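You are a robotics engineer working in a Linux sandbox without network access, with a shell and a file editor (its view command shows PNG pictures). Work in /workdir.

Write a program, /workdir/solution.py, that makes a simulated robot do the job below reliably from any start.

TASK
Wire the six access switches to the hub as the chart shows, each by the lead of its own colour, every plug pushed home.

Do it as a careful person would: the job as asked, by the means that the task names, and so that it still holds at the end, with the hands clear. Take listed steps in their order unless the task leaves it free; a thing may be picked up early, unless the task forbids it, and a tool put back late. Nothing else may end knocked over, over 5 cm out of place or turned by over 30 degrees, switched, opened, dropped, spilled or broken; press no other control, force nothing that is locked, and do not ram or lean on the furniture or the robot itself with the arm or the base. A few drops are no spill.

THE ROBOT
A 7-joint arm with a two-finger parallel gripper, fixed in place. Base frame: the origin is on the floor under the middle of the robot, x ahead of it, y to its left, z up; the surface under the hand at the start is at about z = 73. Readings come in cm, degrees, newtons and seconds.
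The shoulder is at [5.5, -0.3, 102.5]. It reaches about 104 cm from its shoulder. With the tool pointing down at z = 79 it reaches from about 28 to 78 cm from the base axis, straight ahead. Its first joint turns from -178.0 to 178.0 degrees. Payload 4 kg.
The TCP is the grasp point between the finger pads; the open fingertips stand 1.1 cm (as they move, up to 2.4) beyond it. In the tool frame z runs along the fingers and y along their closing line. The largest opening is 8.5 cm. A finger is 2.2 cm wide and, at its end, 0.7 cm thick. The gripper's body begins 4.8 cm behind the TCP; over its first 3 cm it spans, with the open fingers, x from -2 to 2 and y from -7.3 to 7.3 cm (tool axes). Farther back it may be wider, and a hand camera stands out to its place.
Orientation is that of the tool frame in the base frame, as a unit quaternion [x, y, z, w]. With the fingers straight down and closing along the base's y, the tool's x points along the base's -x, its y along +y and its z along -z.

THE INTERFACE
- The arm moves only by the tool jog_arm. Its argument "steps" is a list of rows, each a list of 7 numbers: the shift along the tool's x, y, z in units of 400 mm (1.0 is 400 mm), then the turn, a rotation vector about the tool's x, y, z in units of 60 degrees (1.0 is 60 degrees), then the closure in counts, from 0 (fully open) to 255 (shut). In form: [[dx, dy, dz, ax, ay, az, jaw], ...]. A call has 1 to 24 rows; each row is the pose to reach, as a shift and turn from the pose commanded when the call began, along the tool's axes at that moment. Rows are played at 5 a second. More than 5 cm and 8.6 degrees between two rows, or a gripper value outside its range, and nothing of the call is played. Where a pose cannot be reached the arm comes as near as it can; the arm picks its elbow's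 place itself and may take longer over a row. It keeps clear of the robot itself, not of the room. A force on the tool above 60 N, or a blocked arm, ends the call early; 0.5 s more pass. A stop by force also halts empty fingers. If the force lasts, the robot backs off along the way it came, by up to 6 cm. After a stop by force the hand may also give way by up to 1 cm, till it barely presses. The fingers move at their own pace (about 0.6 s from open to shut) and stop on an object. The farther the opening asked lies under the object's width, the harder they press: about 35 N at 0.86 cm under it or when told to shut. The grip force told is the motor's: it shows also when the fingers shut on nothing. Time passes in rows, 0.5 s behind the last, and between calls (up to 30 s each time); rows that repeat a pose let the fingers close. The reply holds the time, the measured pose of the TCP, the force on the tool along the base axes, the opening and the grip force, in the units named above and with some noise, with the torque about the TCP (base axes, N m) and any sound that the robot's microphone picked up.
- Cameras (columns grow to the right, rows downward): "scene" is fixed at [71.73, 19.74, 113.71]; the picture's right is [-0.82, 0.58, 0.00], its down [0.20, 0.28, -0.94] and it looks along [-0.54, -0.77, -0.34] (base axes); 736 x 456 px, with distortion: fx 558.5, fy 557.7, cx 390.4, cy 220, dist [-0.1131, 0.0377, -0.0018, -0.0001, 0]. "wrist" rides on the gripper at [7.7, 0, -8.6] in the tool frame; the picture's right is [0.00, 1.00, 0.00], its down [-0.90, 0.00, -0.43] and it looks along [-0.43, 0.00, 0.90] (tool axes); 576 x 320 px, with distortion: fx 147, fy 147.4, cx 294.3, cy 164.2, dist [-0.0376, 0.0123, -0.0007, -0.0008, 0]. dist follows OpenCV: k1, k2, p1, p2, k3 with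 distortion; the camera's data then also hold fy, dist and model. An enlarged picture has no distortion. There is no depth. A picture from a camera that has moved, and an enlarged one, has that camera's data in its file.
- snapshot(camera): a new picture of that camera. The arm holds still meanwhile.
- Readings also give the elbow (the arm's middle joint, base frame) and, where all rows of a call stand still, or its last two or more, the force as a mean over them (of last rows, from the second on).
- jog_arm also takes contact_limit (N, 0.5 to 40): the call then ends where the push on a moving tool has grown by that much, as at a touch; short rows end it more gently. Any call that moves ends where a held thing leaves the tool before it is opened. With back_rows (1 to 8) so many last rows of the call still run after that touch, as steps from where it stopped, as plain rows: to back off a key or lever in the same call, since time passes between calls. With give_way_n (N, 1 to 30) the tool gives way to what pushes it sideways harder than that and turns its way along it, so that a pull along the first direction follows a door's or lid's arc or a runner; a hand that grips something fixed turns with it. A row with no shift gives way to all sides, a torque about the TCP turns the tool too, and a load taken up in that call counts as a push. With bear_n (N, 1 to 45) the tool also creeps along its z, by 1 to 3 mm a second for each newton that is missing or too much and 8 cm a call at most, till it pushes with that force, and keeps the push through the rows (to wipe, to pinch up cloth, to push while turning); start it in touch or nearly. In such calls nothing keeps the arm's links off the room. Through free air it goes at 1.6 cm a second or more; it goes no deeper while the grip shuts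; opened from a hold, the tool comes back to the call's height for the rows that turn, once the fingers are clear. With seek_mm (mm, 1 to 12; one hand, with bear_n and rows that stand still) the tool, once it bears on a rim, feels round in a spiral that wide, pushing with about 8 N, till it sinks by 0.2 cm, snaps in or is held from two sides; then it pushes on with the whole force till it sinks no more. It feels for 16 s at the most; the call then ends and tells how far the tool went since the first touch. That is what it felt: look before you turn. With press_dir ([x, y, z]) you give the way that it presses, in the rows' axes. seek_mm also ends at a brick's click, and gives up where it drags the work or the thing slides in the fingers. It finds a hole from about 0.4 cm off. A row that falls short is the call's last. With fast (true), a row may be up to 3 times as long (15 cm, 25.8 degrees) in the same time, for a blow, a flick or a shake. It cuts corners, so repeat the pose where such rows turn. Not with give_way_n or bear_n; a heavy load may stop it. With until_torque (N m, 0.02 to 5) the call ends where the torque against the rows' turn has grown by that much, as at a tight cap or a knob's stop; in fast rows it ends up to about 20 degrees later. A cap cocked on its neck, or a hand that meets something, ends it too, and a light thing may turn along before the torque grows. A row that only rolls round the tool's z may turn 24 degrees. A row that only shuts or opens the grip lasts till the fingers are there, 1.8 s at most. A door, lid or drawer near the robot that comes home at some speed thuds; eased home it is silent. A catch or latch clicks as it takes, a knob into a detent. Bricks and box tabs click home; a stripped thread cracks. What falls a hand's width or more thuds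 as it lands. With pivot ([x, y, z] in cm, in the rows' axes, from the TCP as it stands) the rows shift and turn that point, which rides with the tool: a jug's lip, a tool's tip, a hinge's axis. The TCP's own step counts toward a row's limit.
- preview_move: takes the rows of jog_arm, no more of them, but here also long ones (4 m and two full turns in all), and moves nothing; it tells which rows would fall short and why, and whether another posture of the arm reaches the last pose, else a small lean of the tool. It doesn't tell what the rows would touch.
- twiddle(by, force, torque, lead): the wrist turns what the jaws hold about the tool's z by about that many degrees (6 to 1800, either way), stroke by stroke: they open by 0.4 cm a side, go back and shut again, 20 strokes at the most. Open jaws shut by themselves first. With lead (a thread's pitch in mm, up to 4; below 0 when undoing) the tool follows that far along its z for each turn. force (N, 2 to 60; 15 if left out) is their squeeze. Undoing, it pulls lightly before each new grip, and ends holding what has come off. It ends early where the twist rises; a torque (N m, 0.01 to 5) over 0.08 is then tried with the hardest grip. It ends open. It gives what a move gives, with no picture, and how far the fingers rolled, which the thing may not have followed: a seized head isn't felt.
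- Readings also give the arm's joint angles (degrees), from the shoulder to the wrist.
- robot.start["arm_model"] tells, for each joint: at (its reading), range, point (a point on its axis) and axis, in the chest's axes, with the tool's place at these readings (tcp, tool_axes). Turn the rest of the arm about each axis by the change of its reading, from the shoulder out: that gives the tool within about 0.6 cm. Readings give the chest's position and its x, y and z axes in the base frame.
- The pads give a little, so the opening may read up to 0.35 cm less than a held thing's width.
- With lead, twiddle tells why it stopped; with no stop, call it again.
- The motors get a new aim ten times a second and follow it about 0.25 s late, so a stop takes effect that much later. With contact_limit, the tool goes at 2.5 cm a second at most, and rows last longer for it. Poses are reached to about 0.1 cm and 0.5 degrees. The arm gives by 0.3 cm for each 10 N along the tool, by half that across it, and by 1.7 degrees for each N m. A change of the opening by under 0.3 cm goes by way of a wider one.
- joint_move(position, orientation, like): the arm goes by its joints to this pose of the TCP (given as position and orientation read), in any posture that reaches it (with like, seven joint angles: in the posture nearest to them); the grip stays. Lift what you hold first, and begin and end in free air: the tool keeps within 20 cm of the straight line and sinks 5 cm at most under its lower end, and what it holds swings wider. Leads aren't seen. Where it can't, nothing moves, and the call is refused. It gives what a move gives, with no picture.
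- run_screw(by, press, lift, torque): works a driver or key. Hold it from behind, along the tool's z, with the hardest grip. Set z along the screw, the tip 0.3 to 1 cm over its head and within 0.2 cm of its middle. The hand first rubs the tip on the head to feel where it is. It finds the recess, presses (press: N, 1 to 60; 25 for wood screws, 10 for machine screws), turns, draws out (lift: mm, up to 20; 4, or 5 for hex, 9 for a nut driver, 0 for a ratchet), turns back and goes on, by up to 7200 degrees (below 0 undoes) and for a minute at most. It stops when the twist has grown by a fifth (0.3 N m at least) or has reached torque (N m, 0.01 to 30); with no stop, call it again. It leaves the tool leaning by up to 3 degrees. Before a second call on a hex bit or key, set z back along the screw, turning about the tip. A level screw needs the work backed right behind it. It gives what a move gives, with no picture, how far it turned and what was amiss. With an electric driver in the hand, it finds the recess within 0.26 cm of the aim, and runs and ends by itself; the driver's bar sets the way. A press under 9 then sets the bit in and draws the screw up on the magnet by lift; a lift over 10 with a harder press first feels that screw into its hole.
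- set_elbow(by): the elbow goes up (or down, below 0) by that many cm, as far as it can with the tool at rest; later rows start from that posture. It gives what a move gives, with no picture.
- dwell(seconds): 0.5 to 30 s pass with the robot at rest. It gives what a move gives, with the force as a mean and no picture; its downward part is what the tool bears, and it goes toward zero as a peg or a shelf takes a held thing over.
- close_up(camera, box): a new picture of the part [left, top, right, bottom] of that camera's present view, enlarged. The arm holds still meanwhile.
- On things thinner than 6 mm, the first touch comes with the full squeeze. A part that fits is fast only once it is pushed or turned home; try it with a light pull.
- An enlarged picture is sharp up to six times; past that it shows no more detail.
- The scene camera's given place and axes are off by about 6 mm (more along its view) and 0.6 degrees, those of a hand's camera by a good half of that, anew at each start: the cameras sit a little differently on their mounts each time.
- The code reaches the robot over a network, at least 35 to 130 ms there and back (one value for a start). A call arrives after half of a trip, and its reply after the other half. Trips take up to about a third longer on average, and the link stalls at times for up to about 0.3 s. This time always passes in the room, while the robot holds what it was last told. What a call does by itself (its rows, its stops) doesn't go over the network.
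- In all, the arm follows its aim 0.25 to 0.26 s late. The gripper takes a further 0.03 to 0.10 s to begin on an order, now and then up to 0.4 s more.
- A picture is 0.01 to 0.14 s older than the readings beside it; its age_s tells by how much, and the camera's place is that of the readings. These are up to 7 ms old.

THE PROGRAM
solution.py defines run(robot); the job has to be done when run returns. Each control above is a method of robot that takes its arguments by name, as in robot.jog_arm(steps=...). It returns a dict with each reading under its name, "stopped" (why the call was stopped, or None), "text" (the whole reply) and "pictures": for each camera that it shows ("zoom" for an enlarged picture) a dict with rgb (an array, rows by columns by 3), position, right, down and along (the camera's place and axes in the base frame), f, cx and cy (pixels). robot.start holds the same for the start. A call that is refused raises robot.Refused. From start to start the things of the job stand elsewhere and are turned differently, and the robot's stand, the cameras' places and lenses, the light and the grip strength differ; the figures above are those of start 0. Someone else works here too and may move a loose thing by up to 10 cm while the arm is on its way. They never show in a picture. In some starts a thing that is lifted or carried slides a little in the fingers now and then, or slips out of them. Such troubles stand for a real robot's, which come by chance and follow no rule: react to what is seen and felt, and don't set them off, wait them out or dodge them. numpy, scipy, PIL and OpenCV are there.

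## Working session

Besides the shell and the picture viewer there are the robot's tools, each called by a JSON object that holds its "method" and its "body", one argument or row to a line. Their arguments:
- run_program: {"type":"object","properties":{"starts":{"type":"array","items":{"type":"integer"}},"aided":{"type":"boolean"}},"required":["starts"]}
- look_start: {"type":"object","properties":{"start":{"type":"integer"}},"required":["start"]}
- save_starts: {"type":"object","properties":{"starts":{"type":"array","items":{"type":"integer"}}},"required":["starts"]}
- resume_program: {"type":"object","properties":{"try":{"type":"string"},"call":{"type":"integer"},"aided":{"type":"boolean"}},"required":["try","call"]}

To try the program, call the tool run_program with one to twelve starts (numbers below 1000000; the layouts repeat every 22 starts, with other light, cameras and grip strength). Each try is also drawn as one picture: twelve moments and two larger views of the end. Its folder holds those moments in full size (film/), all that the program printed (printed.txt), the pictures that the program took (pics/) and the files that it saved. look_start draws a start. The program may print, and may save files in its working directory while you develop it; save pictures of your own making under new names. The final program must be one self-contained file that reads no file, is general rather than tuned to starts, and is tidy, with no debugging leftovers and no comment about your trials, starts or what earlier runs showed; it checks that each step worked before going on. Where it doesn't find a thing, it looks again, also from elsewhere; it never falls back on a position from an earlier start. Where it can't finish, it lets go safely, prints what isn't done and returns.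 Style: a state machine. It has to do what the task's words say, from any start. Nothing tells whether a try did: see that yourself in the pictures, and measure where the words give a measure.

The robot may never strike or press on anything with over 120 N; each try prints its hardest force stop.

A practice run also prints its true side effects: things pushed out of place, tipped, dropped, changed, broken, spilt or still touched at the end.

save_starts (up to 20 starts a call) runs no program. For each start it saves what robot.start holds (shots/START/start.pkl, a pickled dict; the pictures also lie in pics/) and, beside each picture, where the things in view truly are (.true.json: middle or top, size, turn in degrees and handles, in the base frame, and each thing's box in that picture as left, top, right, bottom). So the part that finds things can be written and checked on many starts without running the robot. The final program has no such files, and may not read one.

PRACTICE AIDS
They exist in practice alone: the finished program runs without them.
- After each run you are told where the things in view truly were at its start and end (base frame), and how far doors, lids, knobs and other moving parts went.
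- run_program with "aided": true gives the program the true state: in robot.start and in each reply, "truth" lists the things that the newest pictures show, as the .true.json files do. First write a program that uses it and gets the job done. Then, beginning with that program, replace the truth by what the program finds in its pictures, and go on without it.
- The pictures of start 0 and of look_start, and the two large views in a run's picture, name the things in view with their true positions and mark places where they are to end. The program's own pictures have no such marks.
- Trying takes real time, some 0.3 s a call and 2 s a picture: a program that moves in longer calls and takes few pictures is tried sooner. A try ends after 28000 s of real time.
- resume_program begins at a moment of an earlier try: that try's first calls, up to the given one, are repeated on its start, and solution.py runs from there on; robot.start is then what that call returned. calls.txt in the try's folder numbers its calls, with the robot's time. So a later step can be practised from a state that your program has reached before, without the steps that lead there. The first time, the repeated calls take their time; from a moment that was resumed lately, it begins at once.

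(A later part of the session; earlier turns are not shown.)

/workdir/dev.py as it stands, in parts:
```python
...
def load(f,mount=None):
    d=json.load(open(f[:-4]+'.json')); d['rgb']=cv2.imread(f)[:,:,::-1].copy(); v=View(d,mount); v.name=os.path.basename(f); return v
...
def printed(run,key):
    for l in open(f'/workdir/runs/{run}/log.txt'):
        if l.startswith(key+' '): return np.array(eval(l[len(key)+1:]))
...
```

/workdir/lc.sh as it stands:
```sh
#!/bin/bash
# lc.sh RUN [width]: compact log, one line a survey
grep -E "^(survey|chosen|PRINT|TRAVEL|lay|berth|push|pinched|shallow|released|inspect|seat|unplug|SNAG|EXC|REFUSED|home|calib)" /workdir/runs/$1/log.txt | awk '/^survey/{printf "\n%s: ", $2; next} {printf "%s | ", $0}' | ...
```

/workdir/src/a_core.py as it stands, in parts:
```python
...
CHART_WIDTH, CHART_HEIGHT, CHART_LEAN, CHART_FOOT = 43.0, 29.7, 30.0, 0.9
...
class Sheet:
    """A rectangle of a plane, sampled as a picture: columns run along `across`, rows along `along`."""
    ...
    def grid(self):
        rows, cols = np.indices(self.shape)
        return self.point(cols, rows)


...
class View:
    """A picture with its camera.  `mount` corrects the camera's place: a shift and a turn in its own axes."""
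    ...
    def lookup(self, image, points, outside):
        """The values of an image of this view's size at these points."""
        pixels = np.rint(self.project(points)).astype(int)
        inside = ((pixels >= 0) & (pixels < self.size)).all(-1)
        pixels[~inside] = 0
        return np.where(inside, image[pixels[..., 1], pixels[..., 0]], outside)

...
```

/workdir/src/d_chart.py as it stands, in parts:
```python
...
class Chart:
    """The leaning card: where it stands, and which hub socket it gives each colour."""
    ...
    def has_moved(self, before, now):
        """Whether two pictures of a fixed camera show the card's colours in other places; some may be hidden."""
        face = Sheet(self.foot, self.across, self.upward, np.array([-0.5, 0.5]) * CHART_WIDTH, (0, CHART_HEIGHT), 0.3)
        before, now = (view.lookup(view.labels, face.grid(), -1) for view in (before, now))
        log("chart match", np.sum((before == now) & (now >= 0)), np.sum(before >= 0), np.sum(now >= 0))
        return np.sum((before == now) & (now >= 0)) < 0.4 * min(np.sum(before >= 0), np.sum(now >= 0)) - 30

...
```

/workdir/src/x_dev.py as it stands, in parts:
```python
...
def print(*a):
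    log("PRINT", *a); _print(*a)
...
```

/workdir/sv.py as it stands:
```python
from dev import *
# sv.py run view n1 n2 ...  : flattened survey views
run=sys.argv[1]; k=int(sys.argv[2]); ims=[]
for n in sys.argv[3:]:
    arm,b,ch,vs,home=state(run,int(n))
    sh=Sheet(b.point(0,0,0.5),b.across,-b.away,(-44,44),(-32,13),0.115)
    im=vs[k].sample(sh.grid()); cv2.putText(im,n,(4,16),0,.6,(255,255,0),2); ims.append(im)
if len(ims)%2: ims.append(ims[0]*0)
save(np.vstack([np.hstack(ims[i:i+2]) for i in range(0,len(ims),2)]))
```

{"method": "run_program", "body": {
  "starts": [128,9,20,24]
}}

```text
start 128: the program ran to its end; ended at 1026 s after 816 calls; force stops 0; side effects: none; picture: runs/023_start128/film.png
truly, at the start (base frame, cm): red lead middle [51.0, -10.1, 73.3]; red plug middle [51.9, 13.2, 73.5], turned 161.0 degrees; red plug middle [50.4, -33.4, 73.5], turned 132.0 degrees; yellow lead middle [62.6, -24.9, 73.4]; yellow plug middle [60.6, -1.7, 73.5], turned 6.0 degrees; yellow plug middle [65.0, -47.8, 73.6], turned 178.0 degrees; green lead middle [43.1, -24.2, 73.3]; green plug middle [41.8, -0.9, 73.5], turned 16.0 degrees; green plug middle [44.4, -47.5, 73.5], turned 165.0 degrees; blue lead middle [57.0, -29.8, 73.3]; blue plug middle [52.4, -7.2, 73.5], turned 135.0 degrees; blue plug middle [59.4, -52.5, 73.5], turned -9.0 degrees; orange lead middle [47.5, -14.5, 73.3]; orange plug middle [47.8, 8.9, 73.5], turned 38.0 degrees; orange plug middle [47.2, -37.8, 73.5], turned 173.0 degrees; purple lead middle [58.5, -21.4, 73.4]
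truly, at the end (base frame, cm): red lead middle [38.6, -7.2, 77.5]; red plug middle [37.5, 9.0, 76.2], turned 179.0 degrees; red plug middle [35.0, -16.9, 76.8], turned 53.0 degrees; yellow lead middle [44.2, -29.5, 73.5]; yellow plug middle [55.2, -10.6, 73.5], turned 140.0 degrees; green lead middle [36.5, -16.5, 80.1]; green plug middle [37.5, -6.0, 76.2], turned 159.0 degrees; green plug middle [35.0, -13.5, 76.8], turned 91.0 degrees; blue lead middle [36.2, -25.3, 79.5]; blue plug middle [35.0, -20.3, 76.8], turned 131.0 degrees; blue plug middle [37.5, -38.0, 76.2], turned 11.0 degrees; orange lead middle [31.0, -37.1, 86.2]; orange plug middle [35.0, -30.5, 76.9], turned 115.0 degrees; orange plug middle [37.5, -45.5, 76.2], turned 31.0 degrees; purple lead middle [33.3, -39.1, 86.4]; purple plug middle [35.0, -27.1, 76.8], turned 136.0 degrees
The chart could not be read.
Not done: no plug in hub socket 4, the yellow switch.

start 9: the program ran to its end; ended at 1201 s after 912 calls; force stops 0; side effects: none; picture: runs/023_start9/film.png
truly, at the start (base frame, cm): red lead middle [57.6, -27.4, 73.3]; red plug middle [58.1, -4.1, 73.5], turned 161.0 degrees; red plug middle [56.4, -50.8, 73.5], turned 7.0 degrees; yellow lead middle [65.4, -36.1, 73.3]; yellow plug middle [64.6, -12.8, 73.5], turned 3.0 degrees; yellow plug middle [64.5, -59.3, 73.5], turned 180.0 degrees; green lead middle [47.0, -34.4, 73.4]; green plug middle [46.2, -11.1, 73.5], turned 6.0 degrees; green plug middle [47.0, -57.7, 73.5], turned -179.0 degrees; blue lead middle [56.6, -44.0, 73.4]; blue plug middle [67.9, -24.5, 73.6], turned -53.0 degrees; blue plug middle [52.1, -66.6, 73.5], turned 173.0 degrees; orange lead middle [48.4, -26.1, 73.3];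 orange plug middle [49.7, -2.8, 73.5], turned -3.0 degrees; orange plug middle [46.0, -49.3, 73.6], turned 174.0 degrees; purple lead middle [66.8, -28.8, 73.3]
truly, at the end (base frame, cm): red lead middle [39.0, -14.9, 86.8]; red plug middle [42.5, -1.0, 76.2], turned -180.0 degrees; red plug middle [40.0, -26.9, 76.8], turned 45.0 degrees; yellow lead middle [40.4, -23.6, 80.1]; yellow plug middle [42.5, -8.5, 76.2], turned -151.0 degrees; green lead middle [42.8, -25.3, 77.4]; green plug middle [42.5, -16.0, 76.2], turned -147.0 degrees; green plug middle [40.0, -23.5, 76.8], turned 38.0 degrees; blue lead middle [35.3, -39.3, 85.6]; blue plug middle [40.0, -30.3, 76.8], turned 143.0 degrees; blue plug middle [42.5, -48.0, 76.2], turned 32.0 degrees; orange lead middle [42.1, -42.3, 78.3]; orange plug middle [40.0, -40.5, 76.8], turned 111.0 degrees; orange plug middle [42.5, -55.5, 76.2], turned 40.0 degrees; purple lead middle [40.3, -48.2, 80.8]; purple plug middle [42.5, -63.0, 76.2], turned 55.0 degrees
green lead: the fingers did not shut on the plug alone
All six leads are plugged in.

start 20: the program ran to its end; ended at 1217 s after 964 calls; force stops 0; side effects: none; picture: runs/023_start20/film.png
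truly, at the start (base frame, cm): red lead middle [31.4, -46.0, 73.3]; red plug middle [47.8, -29.5, 73.5], turned 20.0 degrees; red plug middle [14.9, -62.5, 73.5], turned 125.0 degrees; yellow lead middle [40.2, -54.1, 73.3]; yellow plug middle [55.4, -36.4, 73.5], turned -40.0 degrees; yellow plug middle [25.0, -71.8, 73.5], turned 139.0 degrees; green lead middle [30.6, -37.7, 73.3]; green plug middle [47.2, -21.6, 73.5], turned 137.0 degrees; green plug middle [13.2, -52.9, 73.5], turned 136.0 degrees; blue lead middle [22.5, -57.0, 73.3]; blue plug middle [40.4, -42.0, 73.5], turned 114.0 degrees; blue plug middle [4.6, -72.0, 73.5], turned -45.0 degrees; orange lead middle [22.9, -46.6, 73.4]; orange plug middle [35.6, -27.5, 73.5], turned 138.0 degrees; orange plug middle [8.0, -63.9, 73.5], turned -53.0 degrees; purple lead middle [30.7, -60.1, 73.3]
truly, at the end (base frame, cm): red lead middle [29.6, -22.3, 85.2]; red plug middle [43.5, -16.6, 76.2], turned 127.0 degrees; red plug middle [23.4, -33.2, 76.8], turned 7.0 degrees; yellow lead middle [24.8, -28.6, 85.4]; yellow plug middle [38.2, -21.9, 76.2], turned 130.0 degrees; yellow plug middle [18.6, -38.0, 76.8], turned 20.0 degrees; green lead middle [23.9, -32.0, 83.3]; green plug middle [32.9, -27.2, 76.2], turned 138.0 degrees; green plug middle [25.8, -30.8, 76.8], turned 1.0 degrees; blue lead middle [12.3, -38.7, 86.2]; blue plug middle [21.0, -35.6, 76.8], turned 97.0 degrees; blue plug middle [10.2, -49.9, 76.2], turned -25.0 degrees; orange lead middle [6.8, -43.4, 84.7]; orange plug middle [13.8, -42.8, 76.8], turned -44.0 degrees; orange plug middle [4.9, -55.2, 76.2], turned 4.0 degrees; purple lead middle [6.2, -47.1, 85.6]
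orange lead: something is in the fingers' way
orange lead: something is in the fingers' way
orange lead: something is in the fingers' way
All six leads are plugged in.

start 24: the program ran to its end; ended at 1295 s after 1022 calls; force stops 0; side effects: none; picture: runs/023_start24/film.png
truly, at the start (base frame, cm): red lead middle [26.3, -53.9, 73.3]; red plug middle [43.1, -37.7, 73.5], turned 110.0 degrees; red plug middle [9.6, -70.3, 73.5], turned 119.0 degrees; yellow lead middle [27.8, -67.7, 73.3]; yellow plug middle [43.1, -50.1, 73.5], turned -40.0 degrees; yellow plug middle [12.8, -85.4, 73.5], turned 140.0 degrees; green lead middle [21.2, -48.5, 73.4]; green plug middle [35.4, -30.2, 73.5], turned -45.0 degrees; green plug middle [9.1, -68.4, 73.5], turned 147.0 degrees; blue lead middle [8.8, -63.2, 73.8]; blue plug middle [23.8, -71.6, 73.9], turned 11.0 degrees; blue plug middle [-7.6, -74.6, 73.5], turned -37.0 degrees; orange lead middle [22.8, -52.1, 73.3]; orange plug middle [39.9, -36.3, 73.5], turned 54.0 degrees; orange plug middle [5.6, -68.0, 73.5], turned 124.0 degrees; purple lead middle [28.2, -57.5, 73.3]
truly, at the end (base frame, cm): red lead middle [20.9, -34.8, 87.0]; red plug middle [32.9, -27.2, 76.2], turned 147.0 degrees; red plug middle [12.8, -43.8, 76.9], turned -20.0 degrees; yellow lead middle [20.1, -44.3, 79.3]; yellow plug middle [27.6, -32.5, 76.2], turned 5.0 degrees; yellow plug middle [20.8, -61.0, 73.6], turned 23.0 degrees; green lead middle [14.0, -44.1, 80.9]; green plug middle [22.3, -37.8, 76.2], turned 141.0 degrees; green plug middle [15.2, -41.4, 76.8], turned -16.0 degrees; blue lead middle [2.3, -49.1, 86.3]; blue plug middle [10.4, -46.2, 76.8], turned -28.0 degrees; blue plug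 middle [-0.3, -60.4, 76.2], turned 67.0 degrees; orange lead middle [-1.9, -55.2, 80.2]; orange plug middle [3.2, -53.4, 76.8], turned 47.0 degrees; orange plug middle [-5.6, -65.8, 76.2], turned 1.0 degrees; purple lead middle [-2.3, -59.6, 80.5]
blue lead: there is no room for the fingers
The chart could not be read.
Not done: no plug in hub socket 4.
```

```bash
cd /workdir; for r in 128 24 9 20; do echo == $r; grep "^chart" runs/023_start$r/log.txt | cut -c1-100 | sed 's/chart match//' | tr '\n' '|'; echo; done; ./lc.sh 023_start128 250; tail -30 runs/023_start128/log.txt | cut -c1-200; ls runs/023_start128/pics | tail -25
```

```text
== 128
chart [64.8972617487077, -20.9679226966827, 73.97369113149239, -94.38570174762931]| 906 913 916| 908 913 917| 909 913 917| 910 913 919| 822 913 833| 909 913 924| 911 913 919| 908 913 920| 906 913 912| 910 913 921| 907 913 916| 905 913 913| 908 913 918| 31 913 1062|chart [54.057693650235926, -22.328958549915615, 74.04444024366336, -109.09548194018686]| 916 925 922| 62 925 1058|
== 24
chart [35.74247683186194, -64.64284458483286, 74.0296494297942, -142.05782973714676]| 757 769 766| 725 769 740| 371 769 374| 759 769 772| 742 769 822| 740 769 812| 738 769 818| 741 769 839| 745 769 840| 741 769 841| 745 769 840| 741 769 840| 720 769 774| 736 769 823| 757 769 790| 92 769 598|chart [37.210238350546334, -56.25223844626692, 75.00040087238315, -159.74541562889866]| 803 830 832| 128 830 653|chart [39.9410044062951, -52.86416019069024, 73.74240787897658, -168.38094623008143]| 806 819 823| 266 819 613| 233 819 699|
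== 9
chart [69.79577775822884, -30.007423517340808, 74.00958977048977, -97.31694273169103]| 1132 1135 1135| 1130 1135 1132| 1131 1135 1133| 1133 1135 1135| 1129 1135 1131| 1130 1135 1133| 1129 1135 1131| 1132 1135 1135| 1129 1135 1132| 1132 1135 1135| 1131 1135 1134| 1135 1135 1137| 1134 1135 1137| 1130 1135 1130| 1134 1135 1139| 1134 1135 1137| 1132 1135 1134|
== 20
chart [36.529532982158166, -63.88315854582558, 73.97528487613593, -134.29634033271842]| 786 794 791| 587 794 595| 785 794 788| 787 794 790| 782 794 784| 791 794 806| 786 794 792| 790 794 798| 789 794 799| 790 794 797| 619 794 627| 789 794 792| 698 794 705| 790 794 797| 785 794 792| 788 794 794| 792 794 802| 787 794 797|
calib 56 0.01 0.04 [6, 6, 6, 6, 6, 6, 3, 4, 3, 3, 4, 3] | 
1: PICK orange [13.7 12.1 2.4] to 7 cost 0.07 tilt 50 | BL 30 tilt 40 | push -0.1 snap | rel gap -0.01 | 
2: PICK orange [-11.8 9.6 2.8] to None cost 0.0 tilt 0 | shallow 1.07 | lay (([-9. , 12. , 2.8]), 160) over -2.3 | 
3: PICK orange [-7.7 11.2 2.4] to 5 cost 0.07 tilt 50 | BL 0 tilt 40 | push 0.04 snap | rel gap 0.14 | 
4: PICK red [-33.2 16.7 2.4] to 6 cost 0.07 tilt 50 | BL 0 tilt 40 | push 0.07 snap | push -0.51 snap | rel gap -0.01 | 
5: PICK red [ 2.1 13.9 2.4] to 1 cost 0.07 tilt 50 | BL 0 tilt 40 | push 0.08 snap | push -0.7 snap | rel gap -0.07 | 
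6: PICK purple [20.2 21. 2.4] to 11 cost 0.07 tilt 50 | BL 40 tilt 39 | push -0.08 snap | rel gap -0.01 | 
7: PICK purple [-3.7 17.6 2.8] to None cost 0.0 tilt 0 | shallow 1.05 | lay (([-0. , 14. , 2.5]), 160) over -2.3 | 
8: PICK purple [ 0.9 13.3 2.4] to 4 cost 0.07 tilt 50 | BL 0 tilt 39 | push -0.01 snap | rel gap 0.10 | 
9: PICK blue [28.4 24.6 2.4] to 10 cost 0.07 tilt 50 | BL 10 tilt 40 | push -0.04 snap | rel gap -0.01 | 
10: PICK blue [-13.6 18.1 2.4] to 2 cost 0.07 tilt 50 | BL 0 tilt 40 | push 0.2 | push -0.43 snap | rel gap -0.05 | 
11: PICK green [-19.1 6.8 2.4] to 9 cost 1.5 tilt 50 | BL -20 tilt 39 | push 0.02 snap | rel gap 0.02 | 
12: PICK green [18.1 9.1 2.2] to 0 cost 1.07 tilt 57 | BL 10 tilt 33 | push 0.07 snap | push -0.59 snap | rel gap 0.02 | 
13: PICK yellow [25.3 29.6 2.7] to None cost 1.88 tilt 13 | shallow 1.1 | lay (([26.7, 14. , 2.8]), 0) over -2.3 | 
14: PICK yellow [27.5 14.3 2.8] to None cost 0.91 tilt 0 | shallow 1.07 | lay (([33. , 14. , 2.8]), 0) over -2.3 | PRINT The chart could not be read. | home [0, 1, 2, 4, 5, 6, 7, 9, 10, 11] | PRINT Not done: no plug in hub socket 4, the yellow switch

STATE PUT_DOWN t=897.1 real=1045
lay (array([26.7, 14. ,  2.8]), 0) over -2.3
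STATE SURVEY t=914.2 real=1068
chart match 31 913 1062
STATE READ_CHART t=914.2 real=1069
chart [54.057693650235926, -22.328958549915615, 74.04444024366336, -109.09548194018686]
wiring {0: 1, 2: 3, 3: 0, 4: 2, 1: 5, 5: 4}
STATE SURVEY t=939.4 real=1097
chart match 916 925 922
survey 14
STATE CHOOSE t=952.0 real=1114
  rank yellow 20.6 set()
  move yellow 2.5 PICK (array([27.5, 14.3,  0.5]), -10, 0) (2.9, 0.91, -2.3)
  move yellow 3 PINCH False None
chosen PICK yellow [27.5 14.3  2.8] to None cost 0.91 tilt 0
STATE PICK t=952.0 real=1115
look 8 2 [-42.  51.  14.  68. -12.  63. -28.]
refit [ 0.12  0.11 -0.05] z 0.5 pitch -3.9 yaw -1.9 fit 0.94
regrasp (1.14, 2.9, 0)
down [-0.03 -0.07  0.04] w 3.01 2.9 [-0.5  0.2  0.7] False
shallow 1.07
STATE PUT_DOWN t=977.2 real=1140
lay (array([33. , 14. ,  2.8]), 0) over -2.3
STATE SURVEY t=996.9 real=1170
chart match 62 925 1058
STATE READ_CHART t=996.9 real=1171
PRINT The chart could not be read.
STATE PARK t=1021.8 real=1198
home [0, 1, 2, 4, 5, 6, 7, 9, 10, 11]
PRINT Not done: no plug in hub socket 4, the yellow switch.
846_zoom.png
847_zoom.json
847_zoom.png
849_zoom.json
849_zoom.png
850_zoom.json
850_zoom.png
851_zoom.json
851_zoom.png
852_zoom.json
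852_zoom.png
857_zoom.json
857_zoom.png
858_zoom.json
858_zoom.png
859_zoom.json
859_zoom.png
860_zoom.json
860_zoom.png
863_zoom.json
863_zoom.png
864_zoom.json
864_zoom.png
865_zoom.json
865_zoom.png
```

View /workdir/runs/023_start128/film.png

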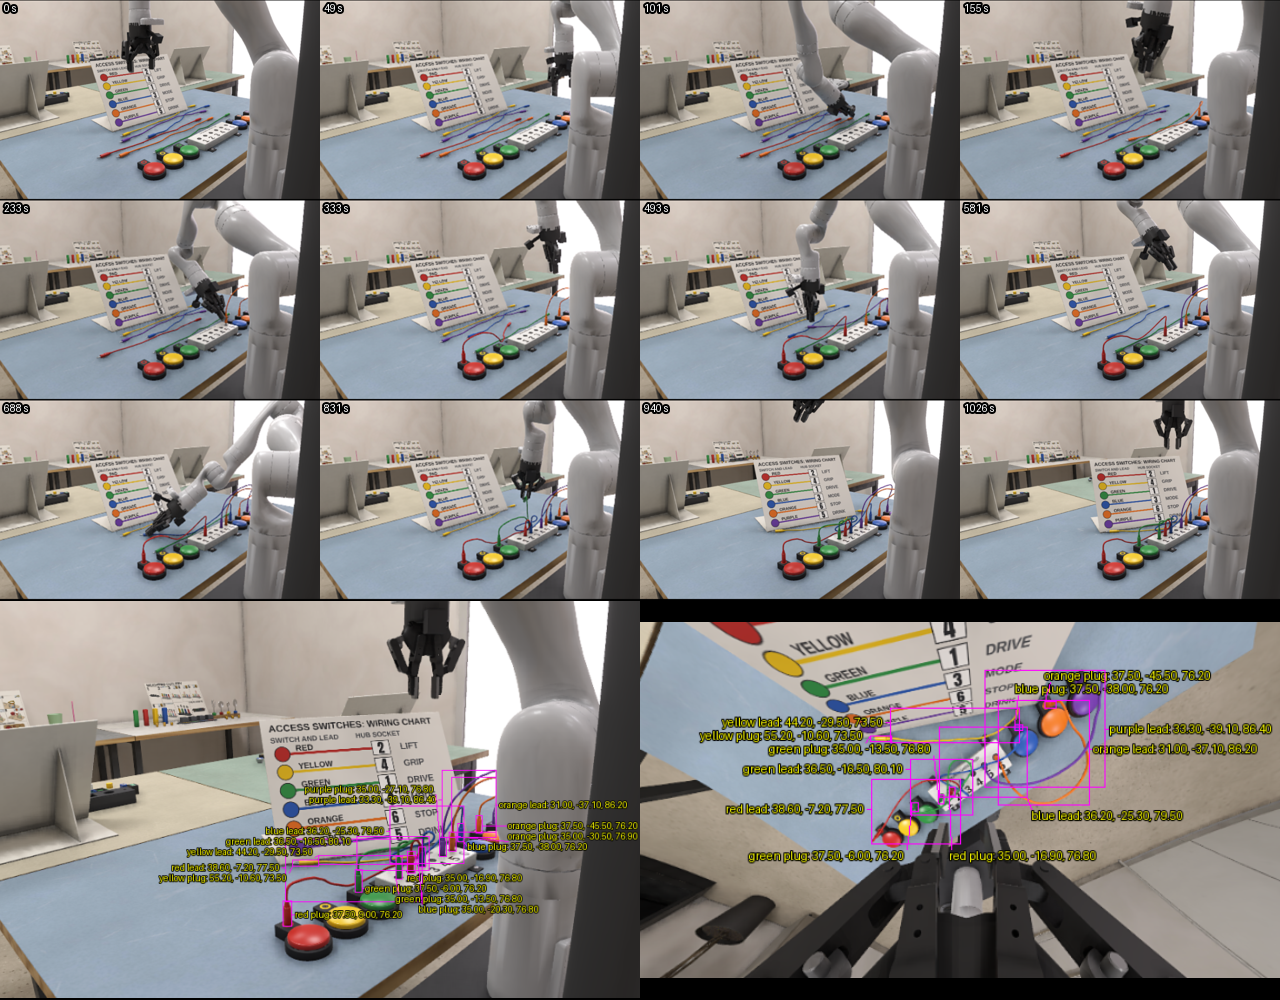

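```bash
cd /workdir && ./lc.sh 023_start24 250 | tail -9; python3 sv.py 023_start24 1 1 15 16 17; cp v/a.png v/b.png;  python3 sv.py 023_start128 2 13 14
```

```text
11: PICK green [-28.6 6.4 2.4] to 9 cost 0.27 tilt 50 | BL 10 tilt 40 | push 0.06 snap | push 0.03 snap | rel gap -0.03 | 
12: PICK green [11.1 14.3 2.4] to 0 cost 0.23 tilt 50 | BL 0 tilt 40 | push -0.07 snap | rel gap None | 
13: PICK orange [15. 12.1 2.4] to 7 cost 0.07 tilt 50 | BL 50 tilt 46 | push -0.04 snap | rel gap -0.05 | 
14: PICK orange [-11. 11. 2.4] to 5 cost 0.71 tilt 50 | BL 10 tilt 44 | push -0.03 snap | rel gap None | 
15: PINCH yellow [ 3.2 26.8 2.6] to None cost 4.56 tilt 25 | pinched 0.24 | lay (([ 4. , 14. , 2.8]), 0) over 16.6 | 
16: PINCH yellow [-9.3 18.8 2.6] to None cost 0.99 tilt 25 | pinched 0.24 | lay (([-20.3, 14. , 2.8]), -180) over 15.4 | 
17: PINCH yellow [-4.7 15.3 5.3] to None cost 3.28 tilt 25 | pinched 0.3 | lay (([ 3.8, 12. , 2.8]), -180) over 12.9 | 
18: PICK yellow [-22.2 6.7 2.5] to 8 cost 1.89 tilt 44 | BL 30 tilt 46 | push 0.06 snap | push -0.04 snap | rel gap None | PRINT The chart could not be read. | home [0, 1, 2, 4, 5, 6, 7, 8, 9, 10, 11] | PRINT Not done: no plug in hub socket 4. | 
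```

View /workdir/v/b.png

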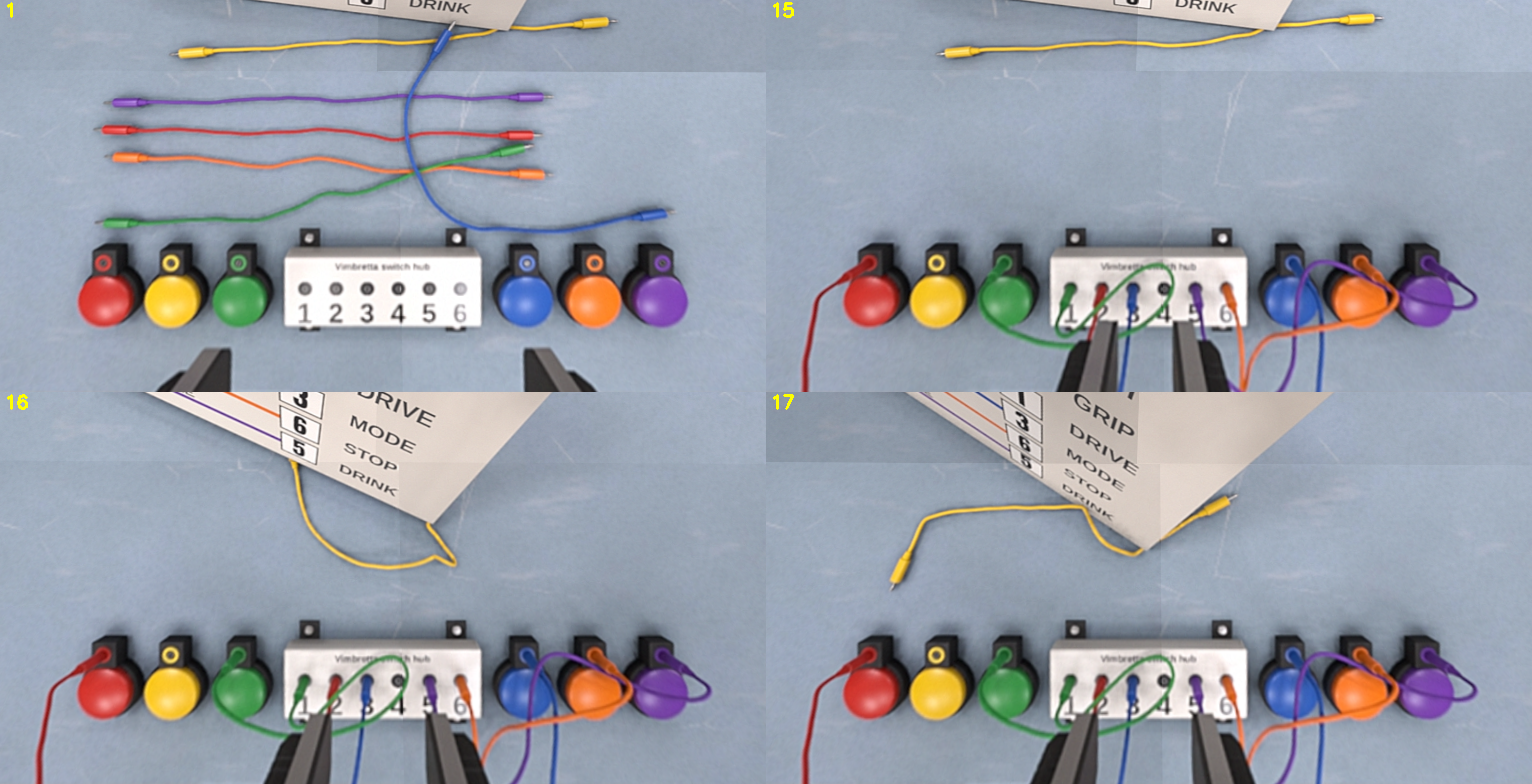

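View /workdir/v/a.png

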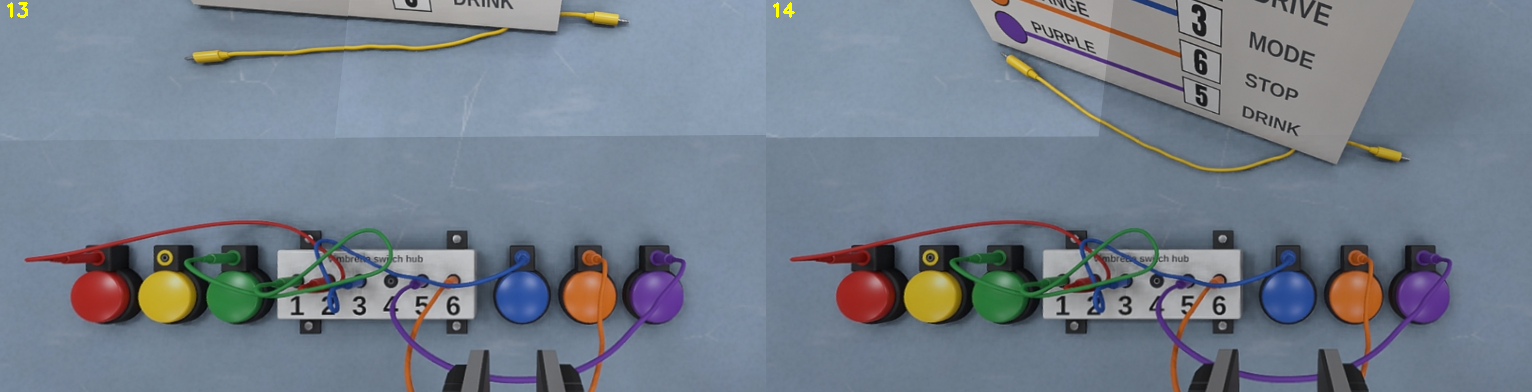

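```bash
cd /workdir && ls runs/022_start106 | head -40 | tr '\n' ' '; python3 - <<'E'
import cv2,numpy as np
im=cv2.imread('/workdir/shots/106/pics/000_scene.png')[260:350,520:690]
im2=cv2.imread('/workdir/shots/18/pics/000_scene.png')[250:340,480:650]
ims=[cv2.resize(i,None,fx=4.5,fy=4.5,interpolation=cv2.INTER_CUBIC) for i in (im,im2)]
cv2.imwrite('/workdir/v/a.png',np.hstack(ims))
E
grep -n "STATE PICK" runs/023_start128/log.txt | tail -3; grep -n "STATE PINCH" runs/023_start24/log.txt | tail -3; awk '$0~/ 8[5-9][0-9]\./' runs/023_start128/calls.txt | head -60
```

```text
f01_released.png f02_released.png f03_released.png f04_released.png f05_released.png f07_laid.png f08_released.png f09_released.png f10_released.png f11_released.png f13_released.png f14_released.png f15_laid.png f16_failed1.png f16_released.png f17_laid.png f21_laid.png f22_laid.png f23_laid.png f24_laid.png f32_released.png f40_laid.png f42_laid.png f44_laid.png f46_laid.png f49_laid.png f50_released.png f51_laid.png f52_laid.png f53_released.png f56_laid.png f57_laid.png f63_laid.png f65_laid.png f66_laid.png f67_laid.png log.txt pics printed.txt solution.py 286:STATE PICK t=800.1 real=926
309:STATE PICK t=871.5 real=1017
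330:STATE PICK t=952.0 real=1115
345:STATE PINCH t=1005.2 real=1193
364:STATE PINCH t=1078.8 real=1271
382:STATE PINCH t=1142.6 real=1351
670 852.3 s jog_arm
671 852.4 s close_up
672 852.5 s close_up
673 859.7 s jog_arm
674 859.7 s snapshot
675 861.6 s joint_move
676 863.5 s joint_move
677 863.6 s close_up
678 863.6 s close_up
679 863.7 s close_up
680 863.8 s close_up
681 865.6 s joint_move
682 867.6 s joint_move
683 867.6 s close_up
684 867.7 s close_up
685 867.8 s close_up
686 867.8 s close_up
687 869.7 s joint_move
688 871.5 s joint_move
689 871.5 s close_up
690 871.6 s close_up
691 871.7 s close_up
692 871.8 s close_up
693 874.5 s jog_arm
694 876.8 s joint_move
695 879.0 s joint_move
696 881.2 s joint_move
697 883.5 s joint_move
698 884.7 s joint_move
699 884.8 s close_up
700 885.6 s jog_arm
701 885.6 s close_up
702 887.4 s jog_arm
703 888.4 s jog_arm
704 889.8 s jog_arm
705 891.0 s jog_arm
706 895.5 s jog_arm
707 897.1 s jog_arm
708 898.4 s joint_move
709 899.6 s joint_move
```

View /workdir/v/a.png

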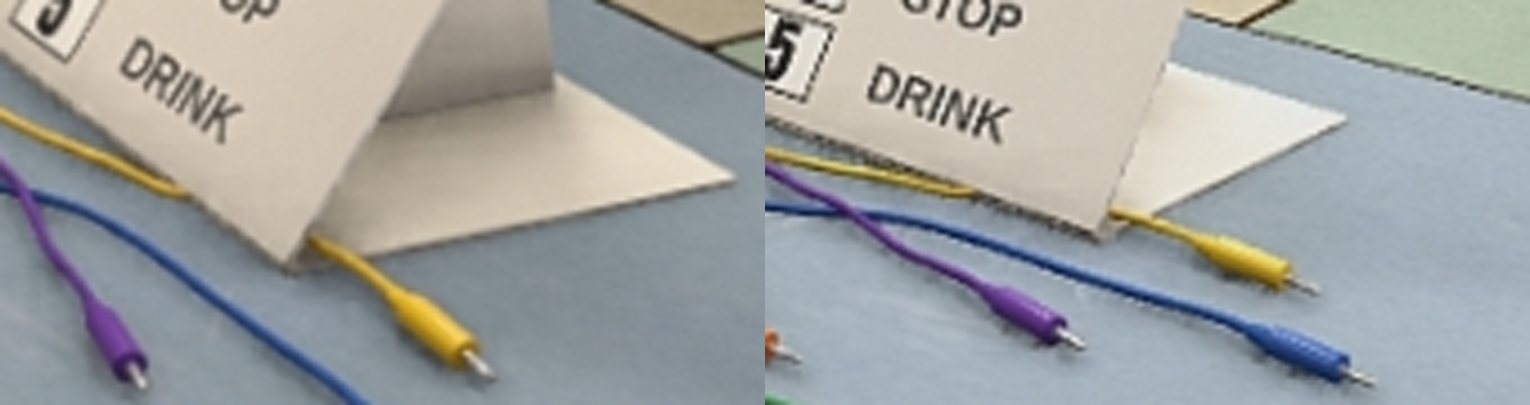

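```bash
cd /workdir && cat e3.py; sed -n 305,320p runs/023_start128/log.txt | cut -c1-200; cat > t35.py <<'E'
from dev import *
def log(*a): pass
for d in sorted(glob.glob('/workdir/runs/01[67]_*')+glob.glob('/workdir/runs/02*')):
    run=os.path.basename(d); fs=sorted(glob.glob(d+'/film/*.png'))
    c=printed(run,'chart') if os.path.exists(d+'/log.txt') else None
    if c is None or not fs: print(run,'none'); continue
    ch=Chart(c[:3],c[3]); s=int(run.split('start')[1])
    j=glob.glob(d+'/pics/*scene.json')
    if not j and not os.path.exists(f'/workdir/shots/{s}/pics/000_scene.json'): print(run,'no cam', os.listdir(d+'/film')[:3]); continue
    cam=json.load(open(j[0] if j else f'/workdir/shots/{s}/pics/000_scene.json'))
    fs=[f for f in fs if 'wrist' not in f]
    vs=[View({**cam,'rgb':cv2.imread(f)[:,:,::-1].copy()}) for f in (fs[0],fs[-1])]
    face = Sheet(ch.foot, ch.across, ch.upward, np.array([-0.5, 0.5]) * CHART_WIDTH, (0, CHART_HEIGHT), 0.3)
    a,b=(v.lookup(v.labels,face.grid(),-1) for v in vs)
    print(run,s%22,os.path.basename(fs[0]),os.path.basename(fs[-1]),vs[0].size,np.sum((a==b)&(b>=0)),np.sum(a>=0),np.sum(b>=0))
E
python3 t35.py
```

```text
_options = Job.options_for
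_choose = Job.choose
def choose(self):
    if len(self.plugged) >= 3: return State.PARK
    for n in (1, 2):
        if len(self.plugged) == n and not self.setbacks["forced", n]:
            self.setbacks["forced", n] = 1
            self.socket = list(self.plugged)[-1]; self.colour = self.plugged[self.socket]
            self.grasp = best_berth(self.arm, self.room, self.socket, self.colour)
            return State.UNPLUG
    return _choose(self)
Job.choose = choose
  rank yellow 22.1 set()
  move yellow 2.5 PICK (array([25.7, 30. ,  0.5]), -7, 0) (2.3, 1.88, -2.3)
  move yellow 3 PINCH False None
chosen PICK yellow [25.3 29.6  2.7] to None cost 1.88 tilt 13
STATE PICK t=871.5 real=1017
look 8 2 [-32.  56.  14.  59. -14.  54. -51.]
refit [-0.04  0.06  0.02] z 0.57 pitch -1.9 yaw 0.5 fit 0.98
regrasp (1.86, 2.3, 13)
down [0.08 0.02 0.09] w 2.29 2.3 [-0.6 -0.1  1.9] False
shallow 1.1
STATE PUT_DOWN t=897.1 real=1045
lay (array([26.7, 14. ,  2.8]), 0) over -2.3
STATE SURVEY t=914.2 real=1068
chart match 31 913 1062
STATE READ_CHART t=914.2 real=1069
chart [54.057693650235926, -22.328958549915615, 74.04444024366336, -109.09548194018686]
016_start1 1 00_0s.png 11_1113s.png [640 400] 182 184 182
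016_start10 10 00_0s.png 11_975s.png [640 400] 727 1200 736
016_start11 11 00_0s.png 11_135s.png [640 400] 165 165 165
016_start13 13 00_0s.png 11_1138s.png [640 400] 74 75 75
016_start15 15 00_0s.png 11_2613s.png [640 400] 341 400 344
016_start21 21 00_0s.png 11_1118s.png [640 400] 361 420 362
016_start5 5 00_0s.png 11_3642s.png [640 400] 220 315 226
016_start7 7 00_0s.png 11_1150s.png [640 400] 16 16 16
017_start27 5 00_0s.png 11_617s.png [640 400] 826 1240 969
017_start33 11 00_0s.png 11_643s.png [640 400] 89 89 89
017_start37 none
022_start100 12 00_0s.png 11_1316s.png [640 400] 819 1157 822
022_start106 none
022_start136 4 00_0s.png 11_2001s.png [640 400] 840 1539 1332
022_start143 11 00_0s.png 11_1174s.png [640 400] 261 360 290
022_start149 17 00_0s.png 11_1361s.png [640 400] 254 279 255
022_start159 5 00_0s.png 11_1381s.png [640 400] 809 812 809
022_start16 16 00_0s.png 11_1096s.png [640 400] 548 1246 1210
022_start168 14 00_0s.png 11_1392s.png [640 400] 763 1340 809
022_start173 19 00_0s.png 11_1196s.png [640 400] 717 1350 1545
022_start3 3 00_0s.png 11_1173s.png [640 400] 492 1082 724
022_start37 15 00_0s.png 11_1973s.png [640 400] 213 215 216
022_start8 8 00_0s.png 11_1107s.png [640 400] 409 409 411
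023_start128 18 00_0s.png 11_1026s.png [640 400] 14 1113 1443
023_start20 20 00_0s.png 11_1217s.png [640 400] 255 353 255
023_start24 2 00_0s.png 11_1295s.png [640 400] 222 642 595
023_start9 9 00_0s.png 11_1201s.png [640 400] 760 1200 760
```

```bash
cd /workdir && python3 - <<'E'
import cv2,glob,numpy as np,os
ims=[]
for d in sorted(glob.glob('runs/016_*')+glob.glob('runs/022*')):
    fs=sorted(f for f in glob.glob(d+'/film/*.png') if 'wrist' not in f)
    if not fs: continue
    a,b=cv2.imread(fs[0]),cv2.imread(fs[-1])
    m=cv2.resize(cv2.addWeighted(a,.5,b,.5,0),(400,250),interpolation=cv2.INTER_AREA); cv2.putText(m,os.path.basename(d),(3,14),0,0.5,(0,255,255),1); ims.append(m)
while len(ims)%4: ims.append(ims[0]*0)
cv2.imwrite('v/a.png',np.vstack([np.hstack(ims[i:i+4]) for i in range(0,len(ims),4)]))
E
```

```text
(no output)
```

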